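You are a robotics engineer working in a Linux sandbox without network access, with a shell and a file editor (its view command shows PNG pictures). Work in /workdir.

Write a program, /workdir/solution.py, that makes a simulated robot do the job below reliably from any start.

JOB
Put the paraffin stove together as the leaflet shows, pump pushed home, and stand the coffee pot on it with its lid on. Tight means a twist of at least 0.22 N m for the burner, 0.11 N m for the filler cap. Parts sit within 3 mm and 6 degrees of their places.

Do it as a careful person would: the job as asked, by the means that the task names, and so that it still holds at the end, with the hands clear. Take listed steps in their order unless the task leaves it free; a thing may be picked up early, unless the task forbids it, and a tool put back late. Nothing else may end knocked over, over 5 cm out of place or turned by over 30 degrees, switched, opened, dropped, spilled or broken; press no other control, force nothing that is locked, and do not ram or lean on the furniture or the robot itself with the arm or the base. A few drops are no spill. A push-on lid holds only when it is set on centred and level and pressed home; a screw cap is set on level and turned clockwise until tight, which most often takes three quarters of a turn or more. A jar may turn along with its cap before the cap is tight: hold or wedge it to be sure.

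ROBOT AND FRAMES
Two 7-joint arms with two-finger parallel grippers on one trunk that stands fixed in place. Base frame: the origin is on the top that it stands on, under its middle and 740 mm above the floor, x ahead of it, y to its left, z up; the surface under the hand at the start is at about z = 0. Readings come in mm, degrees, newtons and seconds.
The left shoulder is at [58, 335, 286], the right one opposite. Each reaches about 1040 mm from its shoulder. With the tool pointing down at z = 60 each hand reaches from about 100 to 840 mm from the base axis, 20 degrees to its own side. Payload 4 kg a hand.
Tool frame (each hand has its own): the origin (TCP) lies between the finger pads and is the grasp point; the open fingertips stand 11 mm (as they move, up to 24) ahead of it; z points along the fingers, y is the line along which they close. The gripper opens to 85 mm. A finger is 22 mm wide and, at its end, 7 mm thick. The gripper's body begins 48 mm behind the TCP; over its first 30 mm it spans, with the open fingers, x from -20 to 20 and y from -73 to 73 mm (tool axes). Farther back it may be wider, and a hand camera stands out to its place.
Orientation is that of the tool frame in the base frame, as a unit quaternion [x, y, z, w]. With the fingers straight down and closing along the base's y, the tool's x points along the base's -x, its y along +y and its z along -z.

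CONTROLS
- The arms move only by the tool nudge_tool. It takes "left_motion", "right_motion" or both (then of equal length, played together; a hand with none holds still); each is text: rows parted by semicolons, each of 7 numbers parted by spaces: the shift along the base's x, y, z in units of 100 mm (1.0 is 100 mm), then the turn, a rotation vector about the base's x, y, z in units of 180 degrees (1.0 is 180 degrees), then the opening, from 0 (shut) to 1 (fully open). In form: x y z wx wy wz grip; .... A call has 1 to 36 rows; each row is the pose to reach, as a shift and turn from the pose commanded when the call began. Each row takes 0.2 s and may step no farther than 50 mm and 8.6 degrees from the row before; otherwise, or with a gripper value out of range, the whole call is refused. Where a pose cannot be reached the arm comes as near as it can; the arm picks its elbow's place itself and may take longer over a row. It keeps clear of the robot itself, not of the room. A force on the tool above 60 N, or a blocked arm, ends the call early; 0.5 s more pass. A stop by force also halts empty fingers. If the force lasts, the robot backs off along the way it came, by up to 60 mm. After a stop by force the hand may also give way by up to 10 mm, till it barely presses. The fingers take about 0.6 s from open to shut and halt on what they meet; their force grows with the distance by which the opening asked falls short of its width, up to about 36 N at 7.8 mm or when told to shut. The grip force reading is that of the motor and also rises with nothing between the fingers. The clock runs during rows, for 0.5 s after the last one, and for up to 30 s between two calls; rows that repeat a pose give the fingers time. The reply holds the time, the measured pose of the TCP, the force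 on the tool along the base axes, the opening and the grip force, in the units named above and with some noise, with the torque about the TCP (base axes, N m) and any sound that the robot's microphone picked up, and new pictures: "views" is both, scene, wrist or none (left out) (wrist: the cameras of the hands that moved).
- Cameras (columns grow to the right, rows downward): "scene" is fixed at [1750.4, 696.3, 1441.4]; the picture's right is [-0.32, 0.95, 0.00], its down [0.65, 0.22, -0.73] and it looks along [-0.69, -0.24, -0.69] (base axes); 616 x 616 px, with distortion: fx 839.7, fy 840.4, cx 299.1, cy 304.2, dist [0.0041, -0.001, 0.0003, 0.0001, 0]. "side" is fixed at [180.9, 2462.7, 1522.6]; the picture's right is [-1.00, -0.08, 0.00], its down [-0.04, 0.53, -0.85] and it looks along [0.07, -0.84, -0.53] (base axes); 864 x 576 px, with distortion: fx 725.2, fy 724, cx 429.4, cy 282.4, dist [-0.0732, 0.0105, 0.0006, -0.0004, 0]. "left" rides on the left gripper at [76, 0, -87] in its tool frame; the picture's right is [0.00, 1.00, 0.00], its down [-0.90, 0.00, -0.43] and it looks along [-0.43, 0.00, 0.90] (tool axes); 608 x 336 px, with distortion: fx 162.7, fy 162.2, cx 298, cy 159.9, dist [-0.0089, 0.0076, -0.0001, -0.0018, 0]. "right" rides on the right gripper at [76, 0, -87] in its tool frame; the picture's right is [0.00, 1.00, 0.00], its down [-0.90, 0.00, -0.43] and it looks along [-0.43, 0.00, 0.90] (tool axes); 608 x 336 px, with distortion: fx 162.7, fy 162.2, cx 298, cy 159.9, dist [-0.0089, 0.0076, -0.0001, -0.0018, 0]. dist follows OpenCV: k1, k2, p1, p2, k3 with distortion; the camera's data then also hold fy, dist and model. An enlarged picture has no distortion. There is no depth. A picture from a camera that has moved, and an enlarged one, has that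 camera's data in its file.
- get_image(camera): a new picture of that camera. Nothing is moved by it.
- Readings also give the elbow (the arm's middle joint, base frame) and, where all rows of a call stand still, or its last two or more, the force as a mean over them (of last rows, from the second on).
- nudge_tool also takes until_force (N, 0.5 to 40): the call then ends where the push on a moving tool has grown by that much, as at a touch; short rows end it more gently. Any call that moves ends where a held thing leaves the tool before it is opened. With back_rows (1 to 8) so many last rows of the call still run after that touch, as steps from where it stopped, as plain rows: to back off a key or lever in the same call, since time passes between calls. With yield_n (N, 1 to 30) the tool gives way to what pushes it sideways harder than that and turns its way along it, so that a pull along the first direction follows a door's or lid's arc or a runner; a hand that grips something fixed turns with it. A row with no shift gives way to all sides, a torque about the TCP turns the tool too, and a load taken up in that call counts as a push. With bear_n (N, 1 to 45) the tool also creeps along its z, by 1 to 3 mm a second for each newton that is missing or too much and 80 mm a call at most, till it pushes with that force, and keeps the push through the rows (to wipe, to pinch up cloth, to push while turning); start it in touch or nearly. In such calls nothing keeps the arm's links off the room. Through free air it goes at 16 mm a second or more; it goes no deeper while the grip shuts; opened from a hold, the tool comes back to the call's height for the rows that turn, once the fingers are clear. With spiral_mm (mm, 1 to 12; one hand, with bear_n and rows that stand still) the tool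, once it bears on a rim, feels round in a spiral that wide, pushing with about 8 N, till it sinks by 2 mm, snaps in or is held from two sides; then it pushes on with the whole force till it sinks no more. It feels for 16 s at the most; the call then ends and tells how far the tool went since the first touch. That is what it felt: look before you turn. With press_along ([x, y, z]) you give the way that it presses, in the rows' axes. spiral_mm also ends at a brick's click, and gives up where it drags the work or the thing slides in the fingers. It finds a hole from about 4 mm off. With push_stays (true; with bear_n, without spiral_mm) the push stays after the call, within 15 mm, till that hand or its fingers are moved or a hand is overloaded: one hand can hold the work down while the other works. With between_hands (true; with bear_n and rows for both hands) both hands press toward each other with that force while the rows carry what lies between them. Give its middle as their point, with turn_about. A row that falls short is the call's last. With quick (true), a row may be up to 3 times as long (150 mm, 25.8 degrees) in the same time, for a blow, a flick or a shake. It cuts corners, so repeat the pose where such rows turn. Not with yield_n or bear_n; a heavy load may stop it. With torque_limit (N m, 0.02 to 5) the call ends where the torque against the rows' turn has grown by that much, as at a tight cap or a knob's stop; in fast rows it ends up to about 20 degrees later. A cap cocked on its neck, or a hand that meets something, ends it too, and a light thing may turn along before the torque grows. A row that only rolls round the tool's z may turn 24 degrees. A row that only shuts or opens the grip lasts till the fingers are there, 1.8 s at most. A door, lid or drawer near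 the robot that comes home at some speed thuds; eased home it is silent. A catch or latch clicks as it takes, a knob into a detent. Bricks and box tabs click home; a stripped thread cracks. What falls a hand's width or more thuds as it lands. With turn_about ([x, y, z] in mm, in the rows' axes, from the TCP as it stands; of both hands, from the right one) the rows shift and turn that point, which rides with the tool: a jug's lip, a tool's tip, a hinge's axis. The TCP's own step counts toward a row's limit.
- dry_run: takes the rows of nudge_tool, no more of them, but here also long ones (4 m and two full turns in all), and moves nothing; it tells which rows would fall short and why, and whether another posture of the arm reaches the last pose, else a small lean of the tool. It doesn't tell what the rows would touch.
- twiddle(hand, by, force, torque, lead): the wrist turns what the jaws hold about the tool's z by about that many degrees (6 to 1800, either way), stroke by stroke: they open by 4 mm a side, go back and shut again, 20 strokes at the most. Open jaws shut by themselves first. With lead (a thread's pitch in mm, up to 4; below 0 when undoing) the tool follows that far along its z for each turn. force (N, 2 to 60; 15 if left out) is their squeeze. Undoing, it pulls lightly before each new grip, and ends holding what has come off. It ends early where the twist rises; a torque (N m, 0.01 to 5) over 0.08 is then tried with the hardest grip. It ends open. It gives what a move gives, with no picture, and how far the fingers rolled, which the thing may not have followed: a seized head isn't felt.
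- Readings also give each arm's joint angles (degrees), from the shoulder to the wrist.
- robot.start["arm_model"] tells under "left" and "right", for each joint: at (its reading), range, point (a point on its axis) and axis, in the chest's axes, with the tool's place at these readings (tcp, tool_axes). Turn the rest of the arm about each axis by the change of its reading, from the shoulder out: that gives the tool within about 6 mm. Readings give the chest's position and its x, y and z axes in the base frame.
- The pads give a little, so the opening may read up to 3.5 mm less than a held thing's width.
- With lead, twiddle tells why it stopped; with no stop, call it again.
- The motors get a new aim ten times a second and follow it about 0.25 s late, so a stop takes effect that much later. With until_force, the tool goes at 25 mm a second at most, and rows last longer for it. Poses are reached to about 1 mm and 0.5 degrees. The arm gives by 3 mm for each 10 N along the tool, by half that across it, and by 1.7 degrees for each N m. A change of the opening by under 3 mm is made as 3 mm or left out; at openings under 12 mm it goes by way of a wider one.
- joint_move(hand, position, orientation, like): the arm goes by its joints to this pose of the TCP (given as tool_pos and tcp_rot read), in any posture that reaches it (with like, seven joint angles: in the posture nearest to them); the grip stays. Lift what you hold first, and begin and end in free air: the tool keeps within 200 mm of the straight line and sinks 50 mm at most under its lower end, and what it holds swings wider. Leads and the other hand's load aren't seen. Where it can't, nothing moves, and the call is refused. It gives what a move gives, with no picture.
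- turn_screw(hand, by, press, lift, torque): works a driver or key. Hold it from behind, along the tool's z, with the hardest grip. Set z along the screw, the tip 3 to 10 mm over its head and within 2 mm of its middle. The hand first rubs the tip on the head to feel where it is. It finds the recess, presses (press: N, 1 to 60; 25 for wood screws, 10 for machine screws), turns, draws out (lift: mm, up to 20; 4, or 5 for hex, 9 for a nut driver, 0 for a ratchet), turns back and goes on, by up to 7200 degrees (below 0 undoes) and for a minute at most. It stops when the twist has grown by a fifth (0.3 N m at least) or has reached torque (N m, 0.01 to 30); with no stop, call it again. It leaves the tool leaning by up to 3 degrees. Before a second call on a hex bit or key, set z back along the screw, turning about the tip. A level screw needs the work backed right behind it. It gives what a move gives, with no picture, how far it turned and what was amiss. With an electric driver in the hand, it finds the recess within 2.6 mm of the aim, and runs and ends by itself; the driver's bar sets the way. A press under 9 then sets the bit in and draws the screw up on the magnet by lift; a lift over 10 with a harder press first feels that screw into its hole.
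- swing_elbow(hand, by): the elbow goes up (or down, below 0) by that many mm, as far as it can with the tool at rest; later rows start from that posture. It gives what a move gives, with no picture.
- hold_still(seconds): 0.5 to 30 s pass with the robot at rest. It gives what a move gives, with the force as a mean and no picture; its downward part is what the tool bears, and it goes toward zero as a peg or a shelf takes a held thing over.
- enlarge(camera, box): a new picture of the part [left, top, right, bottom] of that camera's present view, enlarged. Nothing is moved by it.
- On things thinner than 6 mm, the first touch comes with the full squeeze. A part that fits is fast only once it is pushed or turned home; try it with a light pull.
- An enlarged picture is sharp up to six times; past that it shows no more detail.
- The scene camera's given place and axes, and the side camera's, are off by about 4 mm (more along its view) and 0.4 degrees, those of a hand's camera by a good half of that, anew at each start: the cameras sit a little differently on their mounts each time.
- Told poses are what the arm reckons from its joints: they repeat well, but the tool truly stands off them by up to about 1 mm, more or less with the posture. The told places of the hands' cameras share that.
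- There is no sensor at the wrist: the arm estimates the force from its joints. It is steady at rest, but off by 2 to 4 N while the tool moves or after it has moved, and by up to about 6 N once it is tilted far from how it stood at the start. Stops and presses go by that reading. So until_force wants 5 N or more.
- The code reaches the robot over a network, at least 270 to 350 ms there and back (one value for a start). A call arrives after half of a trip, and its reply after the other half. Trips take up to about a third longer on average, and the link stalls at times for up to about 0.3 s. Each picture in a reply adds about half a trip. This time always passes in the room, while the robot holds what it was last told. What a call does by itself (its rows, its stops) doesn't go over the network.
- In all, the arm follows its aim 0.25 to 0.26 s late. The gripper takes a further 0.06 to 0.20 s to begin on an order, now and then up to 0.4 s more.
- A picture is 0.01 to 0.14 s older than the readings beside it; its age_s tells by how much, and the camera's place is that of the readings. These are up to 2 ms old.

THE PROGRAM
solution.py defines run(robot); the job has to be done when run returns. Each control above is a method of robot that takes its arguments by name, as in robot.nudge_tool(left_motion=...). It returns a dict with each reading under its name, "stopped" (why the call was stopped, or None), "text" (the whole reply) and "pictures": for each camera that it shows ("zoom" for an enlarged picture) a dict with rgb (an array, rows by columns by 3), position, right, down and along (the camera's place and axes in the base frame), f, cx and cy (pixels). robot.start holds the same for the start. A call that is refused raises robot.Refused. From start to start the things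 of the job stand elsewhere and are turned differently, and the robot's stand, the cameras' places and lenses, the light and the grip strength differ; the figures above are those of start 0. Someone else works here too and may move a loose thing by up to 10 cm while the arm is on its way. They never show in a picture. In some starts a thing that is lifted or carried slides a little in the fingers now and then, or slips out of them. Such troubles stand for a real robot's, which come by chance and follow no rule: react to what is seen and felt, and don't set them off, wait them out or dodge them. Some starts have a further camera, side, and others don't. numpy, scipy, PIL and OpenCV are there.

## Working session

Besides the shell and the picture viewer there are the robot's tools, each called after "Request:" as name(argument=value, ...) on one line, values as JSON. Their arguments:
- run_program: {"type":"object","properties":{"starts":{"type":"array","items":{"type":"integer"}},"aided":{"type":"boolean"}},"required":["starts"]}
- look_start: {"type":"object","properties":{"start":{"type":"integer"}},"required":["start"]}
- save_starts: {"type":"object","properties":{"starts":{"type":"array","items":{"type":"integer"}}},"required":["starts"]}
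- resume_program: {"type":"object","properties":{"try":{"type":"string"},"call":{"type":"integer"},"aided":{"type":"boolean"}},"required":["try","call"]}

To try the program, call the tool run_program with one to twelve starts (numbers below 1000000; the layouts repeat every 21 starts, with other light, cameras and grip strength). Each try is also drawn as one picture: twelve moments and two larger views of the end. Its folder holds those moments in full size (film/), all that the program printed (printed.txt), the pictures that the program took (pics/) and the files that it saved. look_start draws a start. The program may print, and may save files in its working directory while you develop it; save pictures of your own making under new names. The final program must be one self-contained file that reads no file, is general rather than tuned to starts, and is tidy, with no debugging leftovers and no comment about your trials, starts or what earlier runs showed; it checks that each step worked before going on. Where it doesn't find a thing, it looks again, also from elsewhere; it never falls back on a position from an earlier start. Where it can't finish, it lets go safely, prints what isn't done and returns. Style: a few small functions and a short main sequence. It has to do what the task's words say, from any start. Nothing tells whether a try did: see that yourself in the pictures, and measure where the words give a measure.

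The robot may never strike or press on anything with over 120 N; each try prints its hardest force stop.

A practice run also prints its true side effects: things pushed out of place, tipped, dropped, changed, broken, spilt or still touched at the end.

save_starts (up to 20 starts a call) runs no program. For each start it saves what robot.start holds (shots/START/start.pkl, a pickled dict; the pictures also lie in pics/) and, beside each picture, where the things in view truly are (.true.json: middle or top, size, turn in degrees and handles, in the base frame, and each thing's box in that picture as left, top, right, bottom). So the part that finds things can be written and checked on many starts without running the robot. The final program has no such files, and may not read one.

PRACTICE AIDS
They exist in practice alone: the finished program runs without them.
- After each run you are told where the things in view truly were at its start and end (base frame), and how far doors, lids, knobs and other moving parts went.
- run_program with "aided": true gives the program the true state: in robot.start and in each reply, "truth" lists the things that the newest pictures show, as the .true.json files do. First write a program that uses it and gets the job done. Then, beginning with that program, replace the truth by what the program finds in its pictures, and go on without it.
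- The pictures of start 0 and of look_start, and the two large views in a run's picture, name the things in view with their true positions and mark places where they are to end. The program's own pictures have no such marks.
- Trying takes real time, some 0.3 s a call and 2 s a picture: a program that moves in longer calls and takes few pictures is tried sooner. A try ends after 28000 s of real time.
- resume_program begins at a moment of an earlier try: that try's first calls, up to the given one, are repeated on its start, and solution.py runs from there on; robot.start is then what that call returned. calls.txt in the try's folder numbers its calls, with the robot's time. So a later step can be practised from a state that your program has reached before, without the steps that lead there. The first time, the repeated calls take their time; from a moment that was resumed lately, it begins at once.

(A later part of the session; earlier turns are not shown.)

```bash
cd /workdir; cat runs/014_start7/log.txt
```

```text
#136 t=270.2 nudge_tool {'bear_n': 6, 'torque_limit': 0.1} R p=[354.1, -11.0, 109.3] F=[-1.5, -4.3, 6.5] T=[0.17, 0.33, 0.08] w=26.8 
   rolled 136.5 posture [ 75.7  36.8 -43.1 105.3  31.2  51.7 124.9]
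#137 t=271.9 nudge_tool  R p=[354.1, -11.0, 109.2] F=[0.0, -1.8, 1.4] T=[0.16, 0.12, 0.06] w=36.7 
#138 t=276.9 nudge_tool  R p=[354.8, -10.2, 106.9] F=[-0.9, -1.3, -0.4] T=[0.05, 0.03, -0.02] w=36.7 
   rolled -218.9 posture [  6.5  57.5  74.6 102.6 -58.9  70.9 -93.9]
#139 t=278.3 nudge_tool  R p=[354.4, -10.2, 107.0] F=[-0.6, -2.1, 1.0] T=[0.11, -0.06, 0.03] w=26.5 
#140 t=281.5 nudge_tool {'bear_n': 6, 'torque_limit': 0.1} R p=[354.2, -10.8, 106.7] F=[-0.4, -1.9, -1.0] T=[0.13, 0.02, 0.07] w=26.5 stopped in row 4 (right hand): the torque grew by the amount asked; the commanded pose is now the measured one
   rolled 54.9 posture [ 10.9  47.7  60.1 103.1 -47.5  59.7 -38.9]
#141 t=283.4 hold_still {'seconds': 1} 
#142 t=284.7 nudge_tool  R p=[354.3, -10.8, 106.7] F=[-0.5, -1.2, -1.1] T=[0.13, 0.02, 0.08] w=37.6 
#143 t=None enlarge {'camera': 'right', 'box': [178, 30, 546, 233]} 
   fit tank 0.65 [377.88  35.18   0.72] ypr [-0.58 -0.    0.  ] moved [-0.03 -0.77  1.02] ypr [-0.31  0.    0.  ]
#144 t=287.3 nudge_tool  R p=[354.5, -11.3, 106.8] F=[-0.2, -2.1, 0.4] T=[0.3, 0.09, 0.12] w=37.6 
   rolled -49.3 posture [  5.2  62.1  80.4 102.9 -63.1  75.9 -88.1]
#145 t=288.8 nudge_tool  R p=[354.5, -11.0, 106.8] F=[-0.8, 0.2, 0.8] T=[0.13, -0.03, 0.1] w=26.8 
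#146 t=290.6 hold_still {'seconds': 1} 
#147 t=299.5 nudge_tool {'bear_n': 25, 'torque_limit': 0.15} R p=[354.9, -11.3, 97.5] F=[-2.5, -5.8, 22.5] T=[0.2, -0.07, 0.07] w=26.8 
   rolled 33.3 posture [  6.9  57.   72.4 103.9 -59.3  68.2 -54.7]
#148 t=301.3 hold_still {'seconds': 1} 
#149 t=303.0 nudge_tool  R p=[355.1, -11.0, 97.5] F=[-0.5, 0.1, 0.3] T=[0.01, -0.07, 0.04] w=37.6 
#150 t=304.9 hold_still {'seconds': 1} 
#151 t=None enlarge {'camera': 'right', 'box': [181, 44, 546, 246]} 
   fit tank 0.67 [377.49  33.98   0.73] ypr [-0.42 -0.    0.  ] moved [-0.37 -1.2   0.01] ypr [0.16 0.   0.  ]
#152 t=306.8 nudge_tool  R p=[355.0, -11.1, 97.8] F=[-1.6, -0.5, -0.1] T=[0.0, -0.15, -0.02] w=26.8 
#153 t=308.5 nudge_tool {'bear_n': 25, 'torque_limit': 0.2} R p=[355.1, -11.8, 97.5] F=[-1.0, -2.8, 1.0] T=[0.21, 0.03, 0.08] w=26.8 stopped in row 4 (right hand): the torque grew by the amount asked; the commanded pose is now the measured one
   rolled 2.1 posture [  6.6  56.4  71.8 104.1 -58.6  67.1 -52.7]
#154 t=310.4 hold_still {'seconds': 1} 
#155 t=311.6 nudge_tool  R p=[355.0, -11.3, 97.4] F=[-0.4, -0.3, -1.3] T=[0.07, -0.02, 0.05] w=37.6 
#156 t=313.5 hold_still {'seconds': 1} 
#157 t=None enlarge {'camera': 'right', 'box': [180, 44, 546, 246]} 
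   fit tank 0.66 [377.86  34.49   0.81] ypr [-0.26 -0.    0.  ] moved [0.36 0.51 0.07] ypr [0.15 0.   0.  ]
#158 t=315.4 nudge_tool  R p=[355.1, -11.5, 97.7] F=[-0.6, -0.5, -1.0] T=[0.01, -0.02, 0.01] w=26.8 
#159 t=321.5 nudge_tool {'bear_n': 25, 'torque_limit': 0.3} R p=[354.8, -12.1, 97.4] F=[-1.0, -2.3, 0.5] T=[0.09, 0.01, 0.1] w=26.8 stopped in row 19 (right hand): the torque grew by the amount asked; the commanded pose is now the measured one
   rolled 15.2 posture [  7.2  53.5  68.1 104.8 -55.9  63.1 -37.6]
#160 t=323.4 hold_still {'seconds': 1} 
#161 t=324.7 nudge_tool  R p=[354.9, -12.0, 97.4] F=[-0.3, -0.6, 0.0] T=[0.05, -0.03, 0.1] w=37.6 
#162 t=326.5 hold_still {'seconds': 1} 
#163 t=None enlarge {'camera': 'right', 'box': [178, 35, 556, 244]} 
   fit tank 0.67 [377.71  34.41   0.75] ypr [-0.19 -0.    0.  ] moved [-0.15 -0.08 -0.05] ypr [0.07 0.   0.  ]
#164 t=328.5 nudge_tool  R p=[354.9, -11.9, 97.6] F=[0.7, -0.5, 0.8] T=[0.12, 0.04, 0.08] w=26.8 
#165 t=337.7 nudge_tool {'bear_n': 25, 'torque_limit': 0.45} R p=[354.6, -11.9, 97.1] F=[-4.7, -6.0, 25.1] T=[0.05, -0.18, 0.25] w=26.8 
   rolled 30.3 posture [ 10.1  47.9  59.7 105.5 -49.7  56.4  -7.3]
#166 t=339.6 hold_still {'seconds': 1} 
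#167 t=341.9 nudge_tool  R p=[354.5, -13.2, 97.1] F=[0.5, -0.4, -0.2] T=[-0.13, 0.07, 0.0] w=37.6 
#168 t=343.8 hold_still {'seconds': 1} 
#169 t=None enlarge {'camera': 'right', 'box': [110, 0, 551, 243]} 
   fit tank 0.66 [377.88  34.     0.46] ypr [-0.08 -0.    0.  ] moved [ 0.18 -0.41 -0.3 ] ypr [ 0.12 -0.    0.  ]
#170 t=345.9 nudge_tool  R p=[354.5, -13.2, 97.2] F=[0.3, -1.1, 0.3] T=[-0.04, 0.09, -0.04] w=26.8 
#171 t=354.0 nudge_tool {'bear_n': 25, 'torque_limit': 0.6} R p=[354.2, -12.6, 96.3] F=[-3.3, -6.8, 24.8] T=[-0.2, -0.01, -0.02] w=26.8 
   rolled 29.5 posture [ 14.6  42.8  49.9 105.9 -41.6  50.5  22.3]
#172 t=355.8 hold_still {'seconds': 1} 
#173 t=357.9 nudge_tool  R p=[353.6, -12.6, 96.1] F=[0.3, -1.5, 0.2] T=[0.12, 0.02, -0.08] w=37.6 
#174 t=359.9 hold_still {'seconds': 1} 
#175 t=None enlarge {'camera': 'right', 'box': [28, 0, 577, 303]} 
   fit tank 0.73 [377.55  34.02   0.25] ypr [-0.29 -0.    0.  ] moved [-0.33  0.02 -0.2 ] ypr [-0.21 -0.   -0.  ]
#176 t=361.7 nudge_tool  R p=[353.6, -12.7, 96.1] F=[0.4, -1.1, 0.2] T=[0.1, 0.02, -0.09] w=26.8 
#177 t=374.6 nudge_tool {'bear_n': 25, 'torque_limit': 0.9} R p=[352.9, -13.1, 96.4] F=[-4.2, -8.1, 25.5] T=[0.66, 0.41, 0.52] w=27.2 
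   rolled 26.6 posture [ 19.   38.6  40.3 106.9 -32.2  44.9  49. ]
#178 t=376.4 hold_still {'seconds': 1} 
#179 t=378.3 nudge_tool  R p=[353.1, -12.7, 96.3] F=[-0.1, -0.3, -0.8] T=[0.11, 0.01, 0.05] w=36.7 
#180 t=380.2 hold_still {'seconds': 1} 
#181 t=None enlarge {'camera': 'right', 'box': [42, 0, 496, 251]} 
   fit tank 0.62 [377.63  33.6    0.12] ypr [-0.15 -0.    0.  ] moved [ 0.09 -0.42 -0.13] ypr [ 0.14 -0.   -0.  ]
#182 t=382.3 nudge_tool  R p=[352.6, -12.6, 96.7] F=[-1.9, 0.1, -0.3] T=[0.04, -0.09, 0.03] w=27.2 
#183 t=383.6 nudge_tool  R p=[352.7, -12.6, 96.7] F=[-0.9, -1.6, -0.9] T=[0.28, -0.12, -0.02] w=36.7 
#184 t=384.8 nudge_tool  R p=[353.6, -13.0, 135.5] F=[-0.2, -0.9, 0.2] T=[0.16, -0.01, -0.03] w=36.7 
```

```bash
cd /workdir/dev; wc -l *.py; cat head.py geo.py vision.py
```

```text
   44 base0.py
   57 dbg.py
   78 devrun.py
   44 e1.py
   24 e2.py
   26 e3.py
  127 geo.py
   11 head.py
    1 lib.py
  144 manip.py
   12 mont.py
  329 motion.py
   25 par.py
   83 parts.py
   25 truth.py
  113 vision.py
 1143 total
from collections import namedtuple
from contextlib import suppress
from copy import copy
from functools import cache

import cv2
import numpy as np
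from numpy.linalg import inv, norm
from scipy.spatial import ConvexHull, cKDTree
from scipy.spatial.transform import Rotation as Rot

# ---------------------------------------------------------------- geometry

X, Y, Z = np.eye(3)


def unit(v):
    return v / (np.linalg.norm(v, axis=-1, keepdims=True) + 1e-12)


def frame(p=(0, 0, 0), R=np.eye(3)):
    T = np.eye(4)
    T[:3, :3], T[:3, 3] = R, p
    return T


def shift(x=0, y=0, z=0):
    return frame((x, y, z))


def turn(axis, degrees):
    return frame(R=Rot.from_rotvec(unit(np.asarray(axis, float)) * np.radians(degrees)).as_matrix())


def apply(T, points):
    return np.asarray(points, float) @ T[:3, :3].T + T[:3, 3]


def twisted(T, v):
    """T after a small shift v[:3] and turn v[3:] (radians) in its own axes."""
    return T @ frame(v[:3], Rot.from_rotvec(v[3:]).as_matrix())


def between(A, B, fraction):
    swing = Rot.from_matrix(B[:3, :3] @ A[:3, :3].T).as_rotvec()
    return frame(A[:3, 3] + fraction * (B[:3, 3] - A[:3, 3]), Rot.from_rotvec(fraction * swing).as_matrix() @ A[:3, :3])


def apart(A, B):
    """Distance (mm) and angle (degrees) between two poses."""
    return norm(A[:3, 3] - B[:3, 3]), np.degrees(Rot.from_matrix(A[:3, :3].T @ B[:3, :3]).magnitude())


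def tilt(T):
    """Degrees by which the z axis of a pose (or of each of an array of poses) is off the vertical."""
    return np.degrees(np.arccos(np.minimum(1, np.abs(T[..., 2, 2]))))


def lathe(*profile, n=32):
    """Corners of a round body from its (radius, height) pairs."""
    a = np.arange(n) * 2 * np.pi / n
    return np.vstack([np.c_[r * np.cos(a), r * np.sin(a), np.full(n, z)] for r, z in profile])


def box(x0, x1, y0, y1, z0, z1):
    return np.array([(x, y, z) for x in (x0, x1) for y in (y0, y1) for z in (z0, z1)], float)


def plate(outline, thickness):
    return np.array([(x, y, z) for x, z in outline for y in (-thickness / 2, thickness / 2)], float)


def rod(a, b, r0, r1=None):
    a, b = np.asarray(a, float), np.asarray(b, float)
    R = Rot.align_vectors([b - a], [Z])[0].as_matrix()
    return apply(frame(a, R), lathe((r0, 0), (r1 or r0, np.linalg.norm(b - a)), n=12))


def oblong(x0, x1, y0, y1, z):
    return np.array([(x0, y0, z), (x1, y0, z), (x1, y1, z), (x0, y1, z)], float)


def surface_points(a, b, c):
    n = int(max(norm(b - a), norm(c - a), norm(c - b)) / 4) + 1
    i, j = np.triu_indices(n + 1)
    return a + np.outer(i / n, b - a) + np.outer(1 - j / n, c - a)


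def thinned(points, cell):
    return points[np.unique(np.floor(points / cell), axis=0, return_index=True)[1]]


class Shape:
    """A thing made of convex pieces; loops are further edges on upward faces (holes, rims)."""

    def __init__(self, pieces, loops=(), step=1.5):
        self.pieces, self.planes, edges, skin = pieces, [], [], []
        for corners in pieces:
            hull = ConvexHull(corners)
            skin += [surface_points(*corners[face]) for face in hull.simplices]
            self.planes.append(np.unique(hull.equations.round(4), axis=0))
            normals = hull.equations[:, :3]
            for i, (face, others) in enumerate(zip(hull.simplices, hull.neighbors)):
                for k, j in enumerate(others):
                    if j > i and normals[i] @ normals[j] < 0.9999:
                        edges.append((*corners[np.delete(face, k)], normals[i], normals[j]))
        for loop in loops:
            up = unit(np.cross(loop, np.roll(loop, -1, 0)).sum(0))
            edges += [(a, b, up, 0 * up) for a, b in zip(loop, np.roll(loop, -1, 0))]
        a, b, n1, n2 = np.array(edges).transpose(1, 0, 2)
        length = np.linalg.norm(b - a, axis=1)
        count = np.maximum(1, np.round(length / step)).astype(int)
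        of = np.repeat(np.arange(len(a)), count)
        along = np.concatenate([(np.arange(c) + 0.5) / c for c in count])[:, None]
        self.points, self.tangents = a[of] + along * (b - a)[of], unit(b - a)[of]
        self.n1, self.n2, self.length = n1[of], n2[of], (length / count)[of]
        self.crease = (self.n1 * self.n2).sum(1) < 0.6
        self.corners, self.skin = np.vstack(pieces), thinned(np.vstack(skin), 4)

    def hides(self, eye, points):
        """Which points lie behind or within the shape, seen from the eye (all in its own frame)."""
        hidden = np.zeros(len(points), bool)
        for planes in self.planes:
            start = planes[:, :3] @ eye + planes[:, 3] + 0.15
            rate = (points - eye) @ planes[:, :3].T
            t = -start / np.where(np.abs(rate) < 1e-9, 1e-9, rate)
            enter = np.where(rate <= -1e-9, t, 0).max(1)
            hidden |= enter < np.minimum(1, np.where(rate > -1e-9, t, 1).min(1))
        return hidden

    def edges(self, eye):
        """Indices of the edge points that the eye sees, and which of them are on an outline."""
        ray = unit(eye - self.points)
        f1, f2 = (ray * self.n1).sum(1), (ray * self.n2).sum(1)
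        outline = f1 * f2 < 0
        index = np.flatnonzero(outline | (self.crease & (np.maximum(f1, f2) > 0.1)))
        index = index[~self.hides(eye, self.points[index])]
        return index, outline[index]
# ---------------------------------------------------------------- fitting shapes to pictures

class View:
    """An enlarged picture from a hand's camera; mount is that camera's correction (shared, 4 x 4)."""

    def __init__(self, picture, mount):
        axes = np.c_[picture["right"], picture["down"], picture["along"]]
        self.told = frame(picture["position"], Rot.from_matrix(axes).as_matrix())
        self.mount, self.f, self.centre = mount, picture["f"], np.array([picture["cx"], picture["cy"]])
        self.rgb = picture["rgb"]
        lab = cv2.cvtColor(np.float32(self.rgb) / 255, cv2.COLOR_RGB2Lab)
        self.lab = cv2.GaussianBlur(lab, (0, 0), 0.7)
        self.size = np.array(self.rgb.shape[1::-1])
        self.blockers = []

    @property
    def pose(self):
        return self.told @ self.mount

    def project(self, points):
        local = apply(inv(self.pose), points)
        return self.centre + self.f * local[..., :2] / np.maximum(local[..., 2:], 1)

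    def within(self, pixels, margin=3):
        return ((pixels > margin) & (pixels < self.size - 1 - margin)).all(-1)

    def clear(self, points):
        """Which points are in the picture and not behind something known."""
        clear = self.within(self.project(points))
        for shape, pose in self.blockers:
            clear[clear] = ~shape.hides(apply(inv(pose), self.pose[:3, 3]), apply(inv(pose), points[clear]))
        return clear


def pick_from(image, pixels):
    """Interpolated values of an image at an array (n, m, 2) of pixels."""
    return cv2.remap(image, np.float32(pixels), None, cv2.INTER_LINEAR, borderMode=cv2.BORDER_REPLICATE)


class Trace:
    """The edge points of a shape in one view, and the picture's edges near each of them."""

    def __init__(self, shape, pose, view, reach):
        eye = apply(inv(pose), view.pose[:3, 3])
        index, outline = shape.edges(eye)
        keep = view.clear(apply(pose, shape.points[index]))
        index, outline = index[keep], outline[keep]
        self.view, self.local = view, shape.points[index]
        world = apply(pose, self.local)
        self.pixels = view.project(world)
        self.scale = view.f / max(30, apply(inv(view.pose), pose[:3, 3])[2])
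        step = view.project(apply(pose, self.local + 0.1 * shape.tangents[index])) - self.pixels
        self.tangent = unit(step)
        self.normal = self.tangent[:, ::-1] * [1, -1]
        self.weight = shape.length[index] * norm(step, axis=1) * 10 / self.scale * np.where(outline, 1, 0.5)
        self.offsets = self.strength = np.zeros((0, 1))
        if len(index):
            self.find_edges(int(reach * self.scale) + 3)

    def find_edges(self, half):
        s = np.arange(-half, half + 1.0)
        line = self.pixels[:, None] + s[:, None] * self.normal[:, None]
        lab = sum(pick_from(self.view.lab, line + k * self.tangent[:, None]) for k in (-2, -1, 0, 1, 2)) / 5
        g = norm(lab[:, 2:] - lab[:, :-2], axis=2) / 2
        before, here, after = g[:, :-2], g[:, 1:-1], g[:, 2:]
        peak = (here > before) & (here >= after)
        self.offsets = s[2:-2] + 0.5 * (before - after) / np.minimum(before - 2 * here + after, -1e-6) * peak
        self.strength = peak * here ** 2 / (here ** 2 + 1.5 ** 2) * (0.7 + 0.3 * here / (here + 5))

    def residuals(self, pose, sigma):
        """Distance (px) from each point to the edges near it, and how well each is matched (0 to 1)."""
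        moved = ((self.view.project(apply(pose, self.local)) - self.pixels) * self.normal).sum(1)
        gap = self.offsets - moved[:, None]
        near = self.strength * np.exp(-0.5 * (gap / max(0.8, sigma * self.scale)) ** 2)
        return (near * gap).sum(1) / (near.sum(1) + 1e-9), near.max(1)

    def slopes(self, pose):
        """How the points move along their normals with a twist of the shape, and of the camera."""
        camera = self.view.pose
        p = apply(inv(camera) @ pose, self.local)
        g = np.c_[self.normal, -(self.normal * p[:, :2]).sum(1) / p[:, 2]] * self.view.f / p[:, 2:]
        h = g @ camera[:3, :3].T @ pose[:3, :3]
        return np.c_[h, np.cross(self.local, h)], -np.c_[g, np.cross(p, g)]


def refine(shape, pose, views, spread, reach=2.0, mount=None, about=None):
    """Fits a pose to the views; spread is how far (mm, degrees) each of its six freedoms may be off, in its own axes
    or in those of the pose "about". With mount, that camera correction is fitted as well.
    Gives the pose and the share of its edges that were found."""
    spread = np.r_[spread, np.multiply([3, 3, 3, 0.3, 0.3, 0.3], mount is not None)]
    axes = np.eye(12)
    if about is not None:
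        own = inv(about) @ pose
        axes[:3, :3] = axes[3:6, 3:6] = own[:3, :3]
        axes[:3, 3:6] = np.cross(own[:3, 3], own[:3, :3].T).T
    axes /= (spread * np.tile([1, 1, 1] + [np.pi / 180] * 3, 2) + 1e-5)[:, None]
    prior, total = axes.T @ axes, np.zeros(12)
    for start, end in ((reach / 2, reach / 4), (reach / 4, 0.2)):
        traces = [t for t in (Trace(shape, pose, view, 2.5 * start) for view in views) if len(t.local)]
        for sigma in np.geomspace(start, end, 8):
            H, b = prior, -prior @ total
            for trace in traces:
                gap, match = trace.residuals(pose, sigma)
                J = np.hstack(trace.slopes(pose))
                w = trace.weight * match / (match + 0.2) / (3 * trace.scale * max(sigma, 0.3)) ** 2
                H, b = H + J.T @ (J * w[:, None]), b + J.T @ (w * gap)
            step = np.linalg.solve(H, b)
            total += step
            pose = twisted(pose, step[:6])
            if mount is not None:
                mount[:] = twisted(mount, step[6:])
    found = sum(t.weight @ t.residuals(pose, 0.4)[1] for t in traces)
    return pose, found / (sum(t.weight.sum() for t in traces) + 10)
```

```bash
cd /workdir/dev; cat motion.py parts.py
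```

```text
# ---------------------------------------------------------------- the arms

DOWN = frame(R=np.diag([-1.0, 1, -1]))
FULL = 85.0
JOINT_LIMITS = np.array([(-168, 168), (-120, 120), (-1, 1), (14, 141), (-168, 168), (-113, 113), (-168, 168)])


class Failed(Exception):
    """A step could not be done."""


def fingertip(opening):
    """How far the fingertips stand ahead of the TCP."""
    return np.sqrt(57.15 ** 2 - (opening / 2 - 5.5) ** 2) - 32.85


def hand_spheres(opening):
    """The gripper, its camera and the wrist as rows of x, y, z, radius in the tool frame."""
    tip, y = fingertip(opening), opening / 2
    finger = [(x, y + 3.5, tip - z, 3.5) for x in (-8, 0, 8) for z in (3, 11, 19)]
    finger += [(x, y + r, tip - z, r) for x in (-4, 4) for z, r in ((28, 8), (38, 10), (52, 13))]
    finger += [(0, 0.6 * y + 27, -48, 14), (0, 27, -65, 20), (0, 53, -68, 20), (0, 40, -92, 26)]
    finger += [(78, 12, -99, 20), (78, 34, -99, 20)]
    body = [(0, 0, -68, 22), (0, 0, -112, 42), (50, 0, -120, 28), (0, 0, -165, 62)]
    body += [(0, 0, z, 48) for z in (-220, -265, -310)]
    return np.array(finger + [(x, -y, z, r) for x, y, z, r in finger] + body, float)


@cache
def finger_shape(opening):
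    """The fingers and the palm, as far as they block the hand's camera."""
    tip, y = fingertip(opening), opening / 2
    finger = np.vstack([box(-11.5, 11.5, y - 0.5, y + 8, tip - 1, tip + 0.5), box(-14, 14, y - 0.5, y + 14, tip - 38, tip - 20)])
    link = np.vstack([box(-15, 15, y - 1, y + 18, tip - 40, tip - 30), box(-21, 21, 5, 73, -80, -60)])
    mirror = np.array([1, -1, 1])
    return Shape([finger, finger * mirror, link, link * mirror, box(-32, 32, -45, 45, -90, -52)], step=50)


def ball_points(spheres):
    a = np.arange(60)
    z = 1 - (2 * a + 1) / 60
    ball = np.c_[np.sqrt(1 - z * z) * np.cos(2.4 * a), np.sqrt(1 - z * z) * np.sin(2.4 * a), z]
    return (spheres[:, None, :3] + spheres[:, None, 3:] * ball).reshape(-1, 3)


def chain(a, b, radius, count):
    return np.c_[np.linspace(a, b, count), np.full(count, radius)]


def beyond(value, start, scale):
    return np.maximum(0, value - start) / scale


class Arm:
    """The geometry of one arm. A posture is a row of seven joint angles, signed alike for both arms;
    planned postures keep the elbow straight above the line from the shoulder to the wrist."""

    def __init__(self, cell, side):
        model = cell.reading["arm_model"][side]
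        points = np.array([*model["point"], model["tcp"]]) + cell.reading["chest position"]
        self.cell, self.side, self.shoulder = cell, side, np.r_[points[0, :2], points[1, 2]]
        self.upper, self.fore, self.length = norm(np.diff(points[[1, 3, 5, 7]], axis=0), axis=1)
        self.outward = np.sign(self.shoulder[1])
        self.signs = np.where([1, 0, 1, 0, 1, 0, 1], self.outward, 1) * [-1, 1, 1, 1, 1, 1, 1]
        self.held, self.in_hand = None, None

    def read(self, name):
        return np.array(self.cell.reading[f"{self.side}_{name}"], float)

    @property
    def pose(self):
        return frame(self.read("tool_pos"), Rot.from_quat(self.read("tcp_rot")).as_matrix())

    @property
    def posture(self):
        return self.read("joint angles") * self.signs

    @property
    def opening(self):
        return min(FULL, float(self.read("opening")))

    @property
    def other(self):
        return next(hand for hand in self.cell.hands if hand is not self)

    def forward(self, postures):
        """Elbow, wrist and tool pose for each posture."""
        upper = Rot.from_euler("ZYZ", postures[:, :3], degrees=True)
        fore = upper * Rot.from_euler("YZ", postures[:, 3:5], degrees=True)
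        tool = fore * Rot.from_euler("YZ", postures[:, 5:] + [0, 180], degrees=True)
        elbow = self.shoulder + self.upper * upper.apply(Z)
        wrist = elbow + self.fore * fore.apply(Z)
        poses = np.tile(np.eye(4), (len(postures), 1, 1))
        poses[:, :3, :3], poses[:, :3, 3] = tool.as_matrix(), wrist + self.length * tool.apply(Z)
        return elbow, wrist, poses

    def inverse(self, poses):
        """The posture for each tool pose; it lies outside the joint limits where the pose is out of reach."""
        x, y, z = (poses[:, :3, 3] - self.length * poses[:, :3, 2] - self.shoulder).T
        bend = np.arccos(np.clip((x * x + y * y + z * z - self.upper ** 2 - self.fore ** 2) / (2 * self.upper * self.fore), -1, 1))
        lift = np.arctan2(np.hypot(x, y), z) - np.arctan2(self.fore * np.sin(bend), self.upper + self.fore * np.cos(bend))
        bearing = np.arctan2(y, x)
        M = Rot.from_euler("ZY", np.c_[bearing, lift + bend]).as_matrix().transpose(0, 2, 1) @ poses[:, :3, :3]
        side = np.where(M[:, 0, 2] < -0.4 * np.abs(M[:, 1, 2]), -1, 1)
        roll, spin = np.arctan2(side * M[:, 1, 2], side * M[:, 0, 2]), np.arctan2(-side * M[:, 2, 1], side * M[:, 2, 0])
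        return np.degrees(np.c_[bearing, lift, 0 * lift, bend, roll, side * np.arccos(np.clip(M[:, 2, 2], -1, 1)), spin])

    def strain(self, postures):
        """How awkward each posture is; infinite where it can't be taken."""
        bearing, _, _, bend, _, wrist, spin = np.abs(postures).T
        strain = (beyond(-bend, -45, 15) + beyond(bend, 128, 8) + beyond(-wrist, -28, 10) + beyond(wrist, 102, 8)
                  + beyond(spin, 125, 30) + beyond(bearing, 100, 25))
        return np.where(((postures > JOINT_LIMITS[:, 0]) & (postures < JOINT_LIMITS[:, 1])).all(1), strain, np.inf)

    def spheres(self, postures, opening, load=False):
        """The hand, (with load) what it holds, and the arm, as spheres in the base frame for each posture."""
        local = hand_spheres(opening)
        if load and self.held:
            skin = thinned(apply(self.in_hand, self.held.shape.skin), 14)
            local = np.vstack([local, np.c_[skin, np.full(len(skin), 5)]])
        elbow, wrist, poses = self.forward(postures)
        arm = [wrist + f * (elbow - wrist) for f in (0.2, 0.4, 0.6, 0.8, 1)]
        arm += [elbow + f * (self.shoulder - elbow) for f in (0.15, 0.3, 0.45, 0.6)]
        centres = local[:, :3] @ poses[:, :3, :3].transpose(0, 2, 1) + poses[:, None, :3, 3]
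        return np.concatenate([centres, np.stack(arm, 1)], 1), np.r_[local[:, 3], np.full(len(arm), 52)]

    def body_points(self, posture=None):
        """Points on the arm as it stands now, or in the given posture."""
        centres, radii = self.spheres((self.posture if posture is None else posture)[None], self.opening, True)
        return ball_points(np.vstack([np.c_[centres[0], radii], chain(centres[0, -1], self.shoulder, 52, 5)]))

    def clearance(self, postures, obstacles, opening=None, load=False):
        """The least gap (mm, up to 40) to the obstacles and the wall in each posture; below 0 where it meets the table."""
        centres, radii = self.spheres(postures, self.opening if opening is None else opening, load)
        gaps = np.empty(centres.shape[:2])
        for group in (radii < 15, radii >= 15):
            gaps[:, group] = obstacles.query(centres[:, group], distance_upper_bound=radii[group].max() + 40)[0]
        if self.cell.wall is not None:
            gaps = np.minimum(gaps, self.cell.wall[2] - centres[..., :2] @ self.cell.wall[:2])
        height = centres[..., 2] - radii
        gaps = np.minimum(gaps - radii, np.where(radii > 4, height, np.where(height < 0.5, -1, 40)))
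        return np.minimum(gaps.min(1), 40)

    def raised(self, posture, height, radius=None):
        """The posture with the tool at least this high and the wrist at this radius, as far as the arm allows."""
        _, (wrist,), (pose,) = self.forward(posture[None])
        x, y, z = wrist - self.shoulder
        z = min(620, z + max(0, height - pose[2, 3]))
        furthest, nearest = np.sqrt(max((self.upper + self.fore - 25) ** 2 - z * z, 1)), np.sqrt(max(280 ** 2 - z * z, 120 ** 2))
        scale = np.clip(radius or np.hypot(x, y), nearest, furthest) / np.hypot(x, y)
        result = self.inverse((frame(self.shoulder + [scale * x, scale * y, z] - wrist) @ pose)[None])[0]
        if np.abs(result - posture)[[4, 6]].max() > 100:
            result[4:] = posture[4:]
        return np.clip(result, *JOINT_LIMITS.T)

    def detours(self, start, end):
        """Lists of postures to pass through: none, then ever higher ones, then ones at other radii."""
        yield []
        for height in (160, 230, 300, 370, 440, 520):
            yield [self.raised(start, height), self.raised(end, height)]
        for height in (300, 400, 520):
            first, last = self.raised(start, height), self.raised(end, height)
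            for radius in (400, 250, 560, 150):
                a, b = self.raised(start, height, radius), self.raised(end, height, radius)
                yield [first, a, b, last]
                for fraction in (0.5, 0, 1):
                    there = a[0] + fraction * (b[0] - a[0])
                    yield [first, np.r_[there, a[1:]], np.r_[there, b[1:]], last]

    def route(self, goal):
        """Postures along a clear way to the goal posture, which is the last of them, or None."""
        obstacles = self.cell.obstacles(extra=self.other.body_points())
        ends = np.array([self.posture, goal])
        at_ends, best = self.clearance(ends, obstacles, load=True), (-np.inf, None)
        for vias in self.detours(*ends):
            postures = sweep([ends[0], *vias, goal], [2, 2, 2, 2, 3.5, 3.5, 8])
            from_ends = norm(self.forward(postures)[2][:, None, :3, 3] - self.forward(ends)[2][:, :3, 3], axis=2)
            wanted = np.minimum(30, (at_ends - 1 + 0.15 * from_ends).min(1))
            gaps = self.clearance(postures, obstacles, load=True)
            if (gaps >= wanted).all():
                return [*vias, goal]
            if (gaps >= np.minimum(10, wanted - 1)).all() and (gaps - wanted).min() > best[0]:
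                best = (gaps - wanted).min(), [*vias, goal]
        return best[1]


def sweep(corners, steps):
    """Postures along straight lines between the given ones, no further apart than the steps."""
    lines = [np.linspace(a, b, int(np.abs((b - a) / steps).max()) + 2)[1:] for a, b in zip(corners, corners[1:])]
    return np.vstack([corners[0], *lines])


class Hand(Arm):
    """An arm's moves, its gripper and its camera."""

    def __init__(self, cell, side):
        super().__init__(cell, side)
        picture = cell.reading["pictures"][side]
        self.mount, self.parked, self.aim, self.grip = np.eye(4), False, self.pose, FULL
        self.camera = inv(self.pose) @ View(picture, self.mount).told
        self.f, self.centre, self.size = picture["f"], np.array([picture["cx"], picture["cy"]]), np.array(picture["rgb"].shape[1::-1])

    def rows(self, poses):
        here, grip = self.aim, self.grip / FULL
        rows = [(*(T[:3, 3] - here[:3, 3]) / 100, *Rot.from_matrix(T[:3, :3] @ here[:3, :3].T).as_rotvec() / np.pi, grip) for T in poses]
        return {f"{self.side}_motion": "; ".join(" ".join(f"{v:.5f}" for v in row) for row in rows)}

    def reaches(self, *poses):
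        """Whether the robot says that it can follow these poses."""
        return "every row is in reach" in self.cell.robot.dry_run(**self.rows(poses))["text"]

    def play(self, poses, **options):
        """One call of rows. Gives why it was stopped, or None."""
        stopped = self.cell.call("nudge_tool", **self.rows(poses), **options)["stopped"]
        self.parked, self.aim = False, self.pose if stopped or "bear_n" in options else poses[-1]
        return stopped

    def move(self, goal, step=30, **options):
        """A straight move, with rows of about that many mm. Gives why it was stopped, or None."""
        distance, angle = apart(self.aim, goal)
        count = min(36, int(max(distance / step, angle / 6)) + 1)
        return self.play([between(self.aim, goal, (i + 1) / count) for i in range(count)], **options)

    def settle(self, goal):
        """A straight move in free air."""
        for _ in range(3):
            if self.move(goal):
                raise Failed(f"the {self.side} hand was stopped on its way")
            distance, angle = apart(self.pose, goal)
            if distance < 1.2 and angle < 0.8:
                break
            self.aim = self.pose

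    def take_posture(self, goal):
        """Goes to a posture by a clear way. Gives whether it got there."""
        way = self.route(goal)
        if way is None:
            return False
        self.parked = False
        corners = [self.posture]
        corners += [q for q, before in zip(way, corners + way) if np.abs(q - before).max() > 0.3]
        postures = sweep(corners, [50, 40, 60, 50, 70, 60, 170])[1:]
        for posture, pose in zip(postures, self.forward(postures)[2] if len(postures) else ()):
            try:
                reply = self.cell.call("joint_move", hand=self.side, position=pose[:3, 3].tolist(), like=(posture * self.signs).tolist(),
                                       orientation=Rot.from_matrix(pose[:3, :3]).as_quat().tolist())
            except self.cell.robot.Refused as refusal:
                log("refused", posture, refusal)
                return False
            self.aim = self.pose if reply["stopped"] else pose
            if reply["stopped"]:
                raise Failed(f"the {self.side} hand was stopped on its way")
        return True

    def travel(self, goal):
        return self.take_posture(self.inverse(goal[None])[0])

        self.grip = np.clip(opening, 0, FULL)
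        self.play([self.aim])
        return self.opening

    def park(self):
        """Takes the hand high up and outward, as far aside as the wall allows."""
        if self.parked:
            return
        postures = np.array([(self.outward * bearing, -5, 0, 60, 0, 105, 0) for bearing in (60, 45, 30, 15, 0, -15, -30)], float)
        roomy = self.clearance(postures, self.cell.obstacles(extra=self.other.body_points()), FULL) >= 39
        if not any(self.take_posture(posture) for posture in postures[roomy]):
            raise Failed(f"the {self.side} arm found no way aside")
        self.parked = True

    def picture(self, box):
        reply = self.cell.call("enlarge", camera=self.side, box=[int(v) for v in box])
        view = View(reply["pictures"]["zoom"], self.mount)
        view.blockers = [(finger_shape(round(self.opening)), self.pose)]
        return view

    def zoom(self, points, margin=8):
        """An enlarged picture that holds the points, with a margin in mm."""
        local = apply(inv(self.pose @ self.camera @ self.mount), points)
        depth = np.maximum(local[:, 2:], 30)
        pixels = self.centre + self.f * local[:, :2] / depth
        low, high = (pixels - self.f * margin / depth).min(0), (pixels + self.f * margin / depth).max(0)
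        half = self.size / 2 * np.clip(((high - low) / self.size).max(), 1 / 6, 1)
        middle = np.clip((low + high) / 2, half, self.size - half)
        return self.picture([*(middle - half), *(middle + half)])

    def go_see(self, point, distance, slant, seen=(), ignored=()):
        """Points the camera at a point from about slant degrees off the vertical, unlike the views already seen."""
        aim = apply(self.camera, distance * unit(np.array([0, -0.28, 1])))
        poses = np.array([frame(point) @ turn(Z, yaw) @ turn(Y, lean) @ DOWN @ frame(-aim)
                          for lean in range(-55, 46, 10) for yaw in range(0, 360, 15)])
        postures, cameras = self.inverse(poses), poses @ self.camera
        rays = unit(cameras[:, :3, 3] - point)
        cost = self.strain(postures) + np.abs(np.degrees(np.arccos(rays[:, 2])) - slant) / 12 + tilt(poses) / 60
        cost += np.abs(postures - self.posture).max(1) / 200
        for view in seen:
            cost += np.maximum(0, 2 * cameras[:, :3, 0] @ view.told[:3, 0]) + 3 * np.exp((rays @ unit(view.told[:3, 3] - point) - 1) / 0.1)
        sight = point + rays[:, None] * np.arange(25, distance, 10)[:, None]
        cost += 6 * (self.cell.obstacles(*ignored).query(sight, distance_upper_bound=20)[0].min(1) < 14)
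        cost[self.clearance(postures, self.cell.obstacles(extra=self.other.body_points()), load=True) < 25] = np.inf
        return any(self.take_posture(postures[i]) for i in np.argsort(cost)[:8] if np.isfinite(cost[i]))


class Cell:
    """The robot's latest readings and what is known of the things around it."""

    def __init__(self, robot):
        self.robot, self.reading = robot, dict(robot.start)
        self.things, self.wall = [], None
        self.hands = [Hand(self, side) for side in ("left", "right")]
        trunk = [chain((0, 0, 20), (0, 0, 100), 55, 4), chain((-40, 0, 110), (50, 0, 110), 35, 4), chain((0, 0, 100), (-100, 0, 820), 30, 30)]
        trunk += [chain(hand.shoulder * [1, 1, 0], hand.shoulder, 52, 12) for hand in self.hands]
        self.trunk = ball_points(np.vstack(trunk))

    def call(self, control, **arguments):
        reply = getattr(self.robot, control)(**arguments)
        self.reading.update(reply)
        trace(self, control, arguments, reply)
        return reply

    def the(self, kind):
        return next(thing for thing in self.things if thing.kind == kind)

    def obstacles(self, *ignored, extra=None):
        ignored += tuple(hand.held for hand in self.hands)
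        clouds = [apply(t.pose, t.shape.skin) for t in self.things if t.pose is not None and t not in ignored]
        return cKDTree(np.vstack([self.trunk, *clouds] + ([] if extra is None else [extra])))
# ---------------------------------------------------------------- the stove's parts (mm)

SOCKETS = [turn(Z, angle) @ shift(91) for angle in (60, 180, 300)]
FILLER_STUD = shift(-23.9, -45.7)
TUBE = shift(z=38) @ turn(Y, 90)


def tank_shape():
    """The pump's tube points along x."""
    body = lathe((73.6, 2.9), (81.7, 19), (81.7, 49.7), (75.7, 62), (58, 70), (10, 77), n=48)
    centre = [lathe((8.4, 70), (8.4, 90)), lathe((4.85, 90), (4.85, 103), (3.85, 104), n=16)]
    filler = [lathe((11, 65), (11, 78)), lathe((4.85, 78), (4.85, 87), (3.85, 88), n=16)]
    pieces = [body, *centre, *(apply(FILLER_STUD, piece) for piece in filler), apply(TUBE, lathe((11.2, 70), (11.2, 94)))]
    pieces += [apply(socket, box(-8.2, 8.2, -5.3, 5.3, 2, 58)) for socket in SOCKETS]
    return Shape(pieces, [apply(TUBE, lathe((9, 94.01))), *(apply(socket, oblong(-6.6, 6.6, -3.6, 3.6, 58)) for socket in SOCKETS)])


def pump_shape():
    """From the leather at the origin along z to the knob."""
    return Shape([lathe((6.9, 0), (6.9, 10.4)), lathe((2.4, 10.4), (2.4, 78.5), n=12), lathe((4.7, 50.6), (6.9, 56.6), (6.9, 67)),
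                  lathe((11.4, 67), (11.4, 74.5)), lathe((8.3, 78.5), (9.8, 80), (9.8, 94.5), (8.3, 96))], step=1)


def burner_shape():
    return Shape([lathe((10.3, 0), (10.3, 15)), lathe((23.5, 35.7), (23.5, 43.8)), lathe((23.5, 43.8), (23.5, 50)),
                  lathe((7, 40), (7, 55.8), (5.6, 58), n=16)], [lathe((21.5, 50))], step=1)


def leg_shape():
    """The foot is at the origin and the arm points along -x."""
    return Shape([plate([(-4.8, 0), (4.8, 0), (4.8, 164), (-1.9, 164), (-4.8, 159)], 3.8),
                  plate([(-55.9, 148.7), (-55.9, 156.2), (0, 156.2), (0, 145.6)], 3.4),
                  plate([(-11.4, 146.3), (-4.6, 138.8), (0, 150), (-11.4, 150)], 3.0),
                  plate([(-6.8, 156), (-1.9, 163.8), (0, 156)], 3.0)], step=1)


def pot_shape():
    """The handle points along x."""
    handle = [(44, 0, 76.7), (85, 0, 77.9), (92.7, 0, 48), (88.2, 0, 34), (58, 0, 24)]
    spout = [((-58, 0, 32.3), 9.9), ((-76, 0, 46.7), 7.4), ((-82, 0, 71.8), 5.8), ((-95.6, 0, 88.4), 4.2)]
    pieces = [lathe((55.2, 0.5), (60.8, 5.1), (60.8, 35.6), (40.4, 90.5), n=48)]
    pieces += [rod(a, b, 5.1) for a, b in zip(handle, handle[1:])] + [rod(a, b, ra, rb) for (a, ra), (b, rb) in zip(spout, spout[1:])]
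    return Shape(pieces)


def lid_shape():
    return Shape([lathe((38, 0), (38, 9.5)), lathe((44.1, 9.5), (44.1, 11), (30, 18), (8, 23)), lathe((4.5, 20), (4.5, 30), n=12),
                  lathe((11, 30), (11, 37.9), (7.9, 41))], step=1)


def stand_shape():
    return Shape([box(-39.7, 39.7, -74.8, 74.8, 0, 10.3)] + [box(14.5, 34.5, y - 8.5, y + 8.5, 10.3, 44.5) for y in (-50, 0, 50)])


LEG_PLACES = [shift(23.9, y, 18) @ turn(Y, -3) for y in (-50, 0, 50)]
SHAPES = {
    "tank": tank_shape(), "pump": pump_shape(), "burner": burner_shape(), "leg": leg_shape(), "pot": pot_shape(), "lid": lid_shape(),
    "filler cap": Shape([lathe((13.3, 0), (13.55, 9), (13.55, 17.2), (5, 18))], step=1),
    "spirit cup": Shape([lathe((25.2, 0), (25.2, 13.7))], [lathe((22.3, 13.7))], step=1),
    "small cap": Shape([lathe((11, 0), (11, 19), (10, 20.1))], [lathe((10, 20.11))], step=1),
    "large cap": Shape([lathe((19.6, 0), (19.6, 22.5), (18, 26.2), (3, 28))], step=1),
    "ring": Shape([lathe((80.1, 0), (80.1, 8), n=48)], [lathe((34.1, 8))]),
    "peg": Shape([lathe((27.2, 0), (27.2, 10.2)), lathe((4.5, 10.2), (4.5, 22), n=16)], step=1),
    "leg stand": stand_shape(),
    "pump rest": Shape([box(-50, 50, -20, 20, 0, 5)]),
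    "leaflet": Shape([np.vstack([box(-210, 210, -97, 97, 0, 1), box(-210, 210, 0, 60, 264, 265)])], step=6),
}


class Thing:
    """Something on the table; its riders stand on it or are fitted to it."""

    def __init__(self, kind, pose=None):
        self.kind, self.shape, self.pose, self.riders = kind, SHAPES[kind], pose, []

    @property
    def corners(self):
        return apply(self.pose, self.shape.corners)

    def move_to(self, pose):
        for rider in self.riders:
            rider.move_to(pose @ inv(self.pose) @ rider.pose)
        self.pose = pose
```

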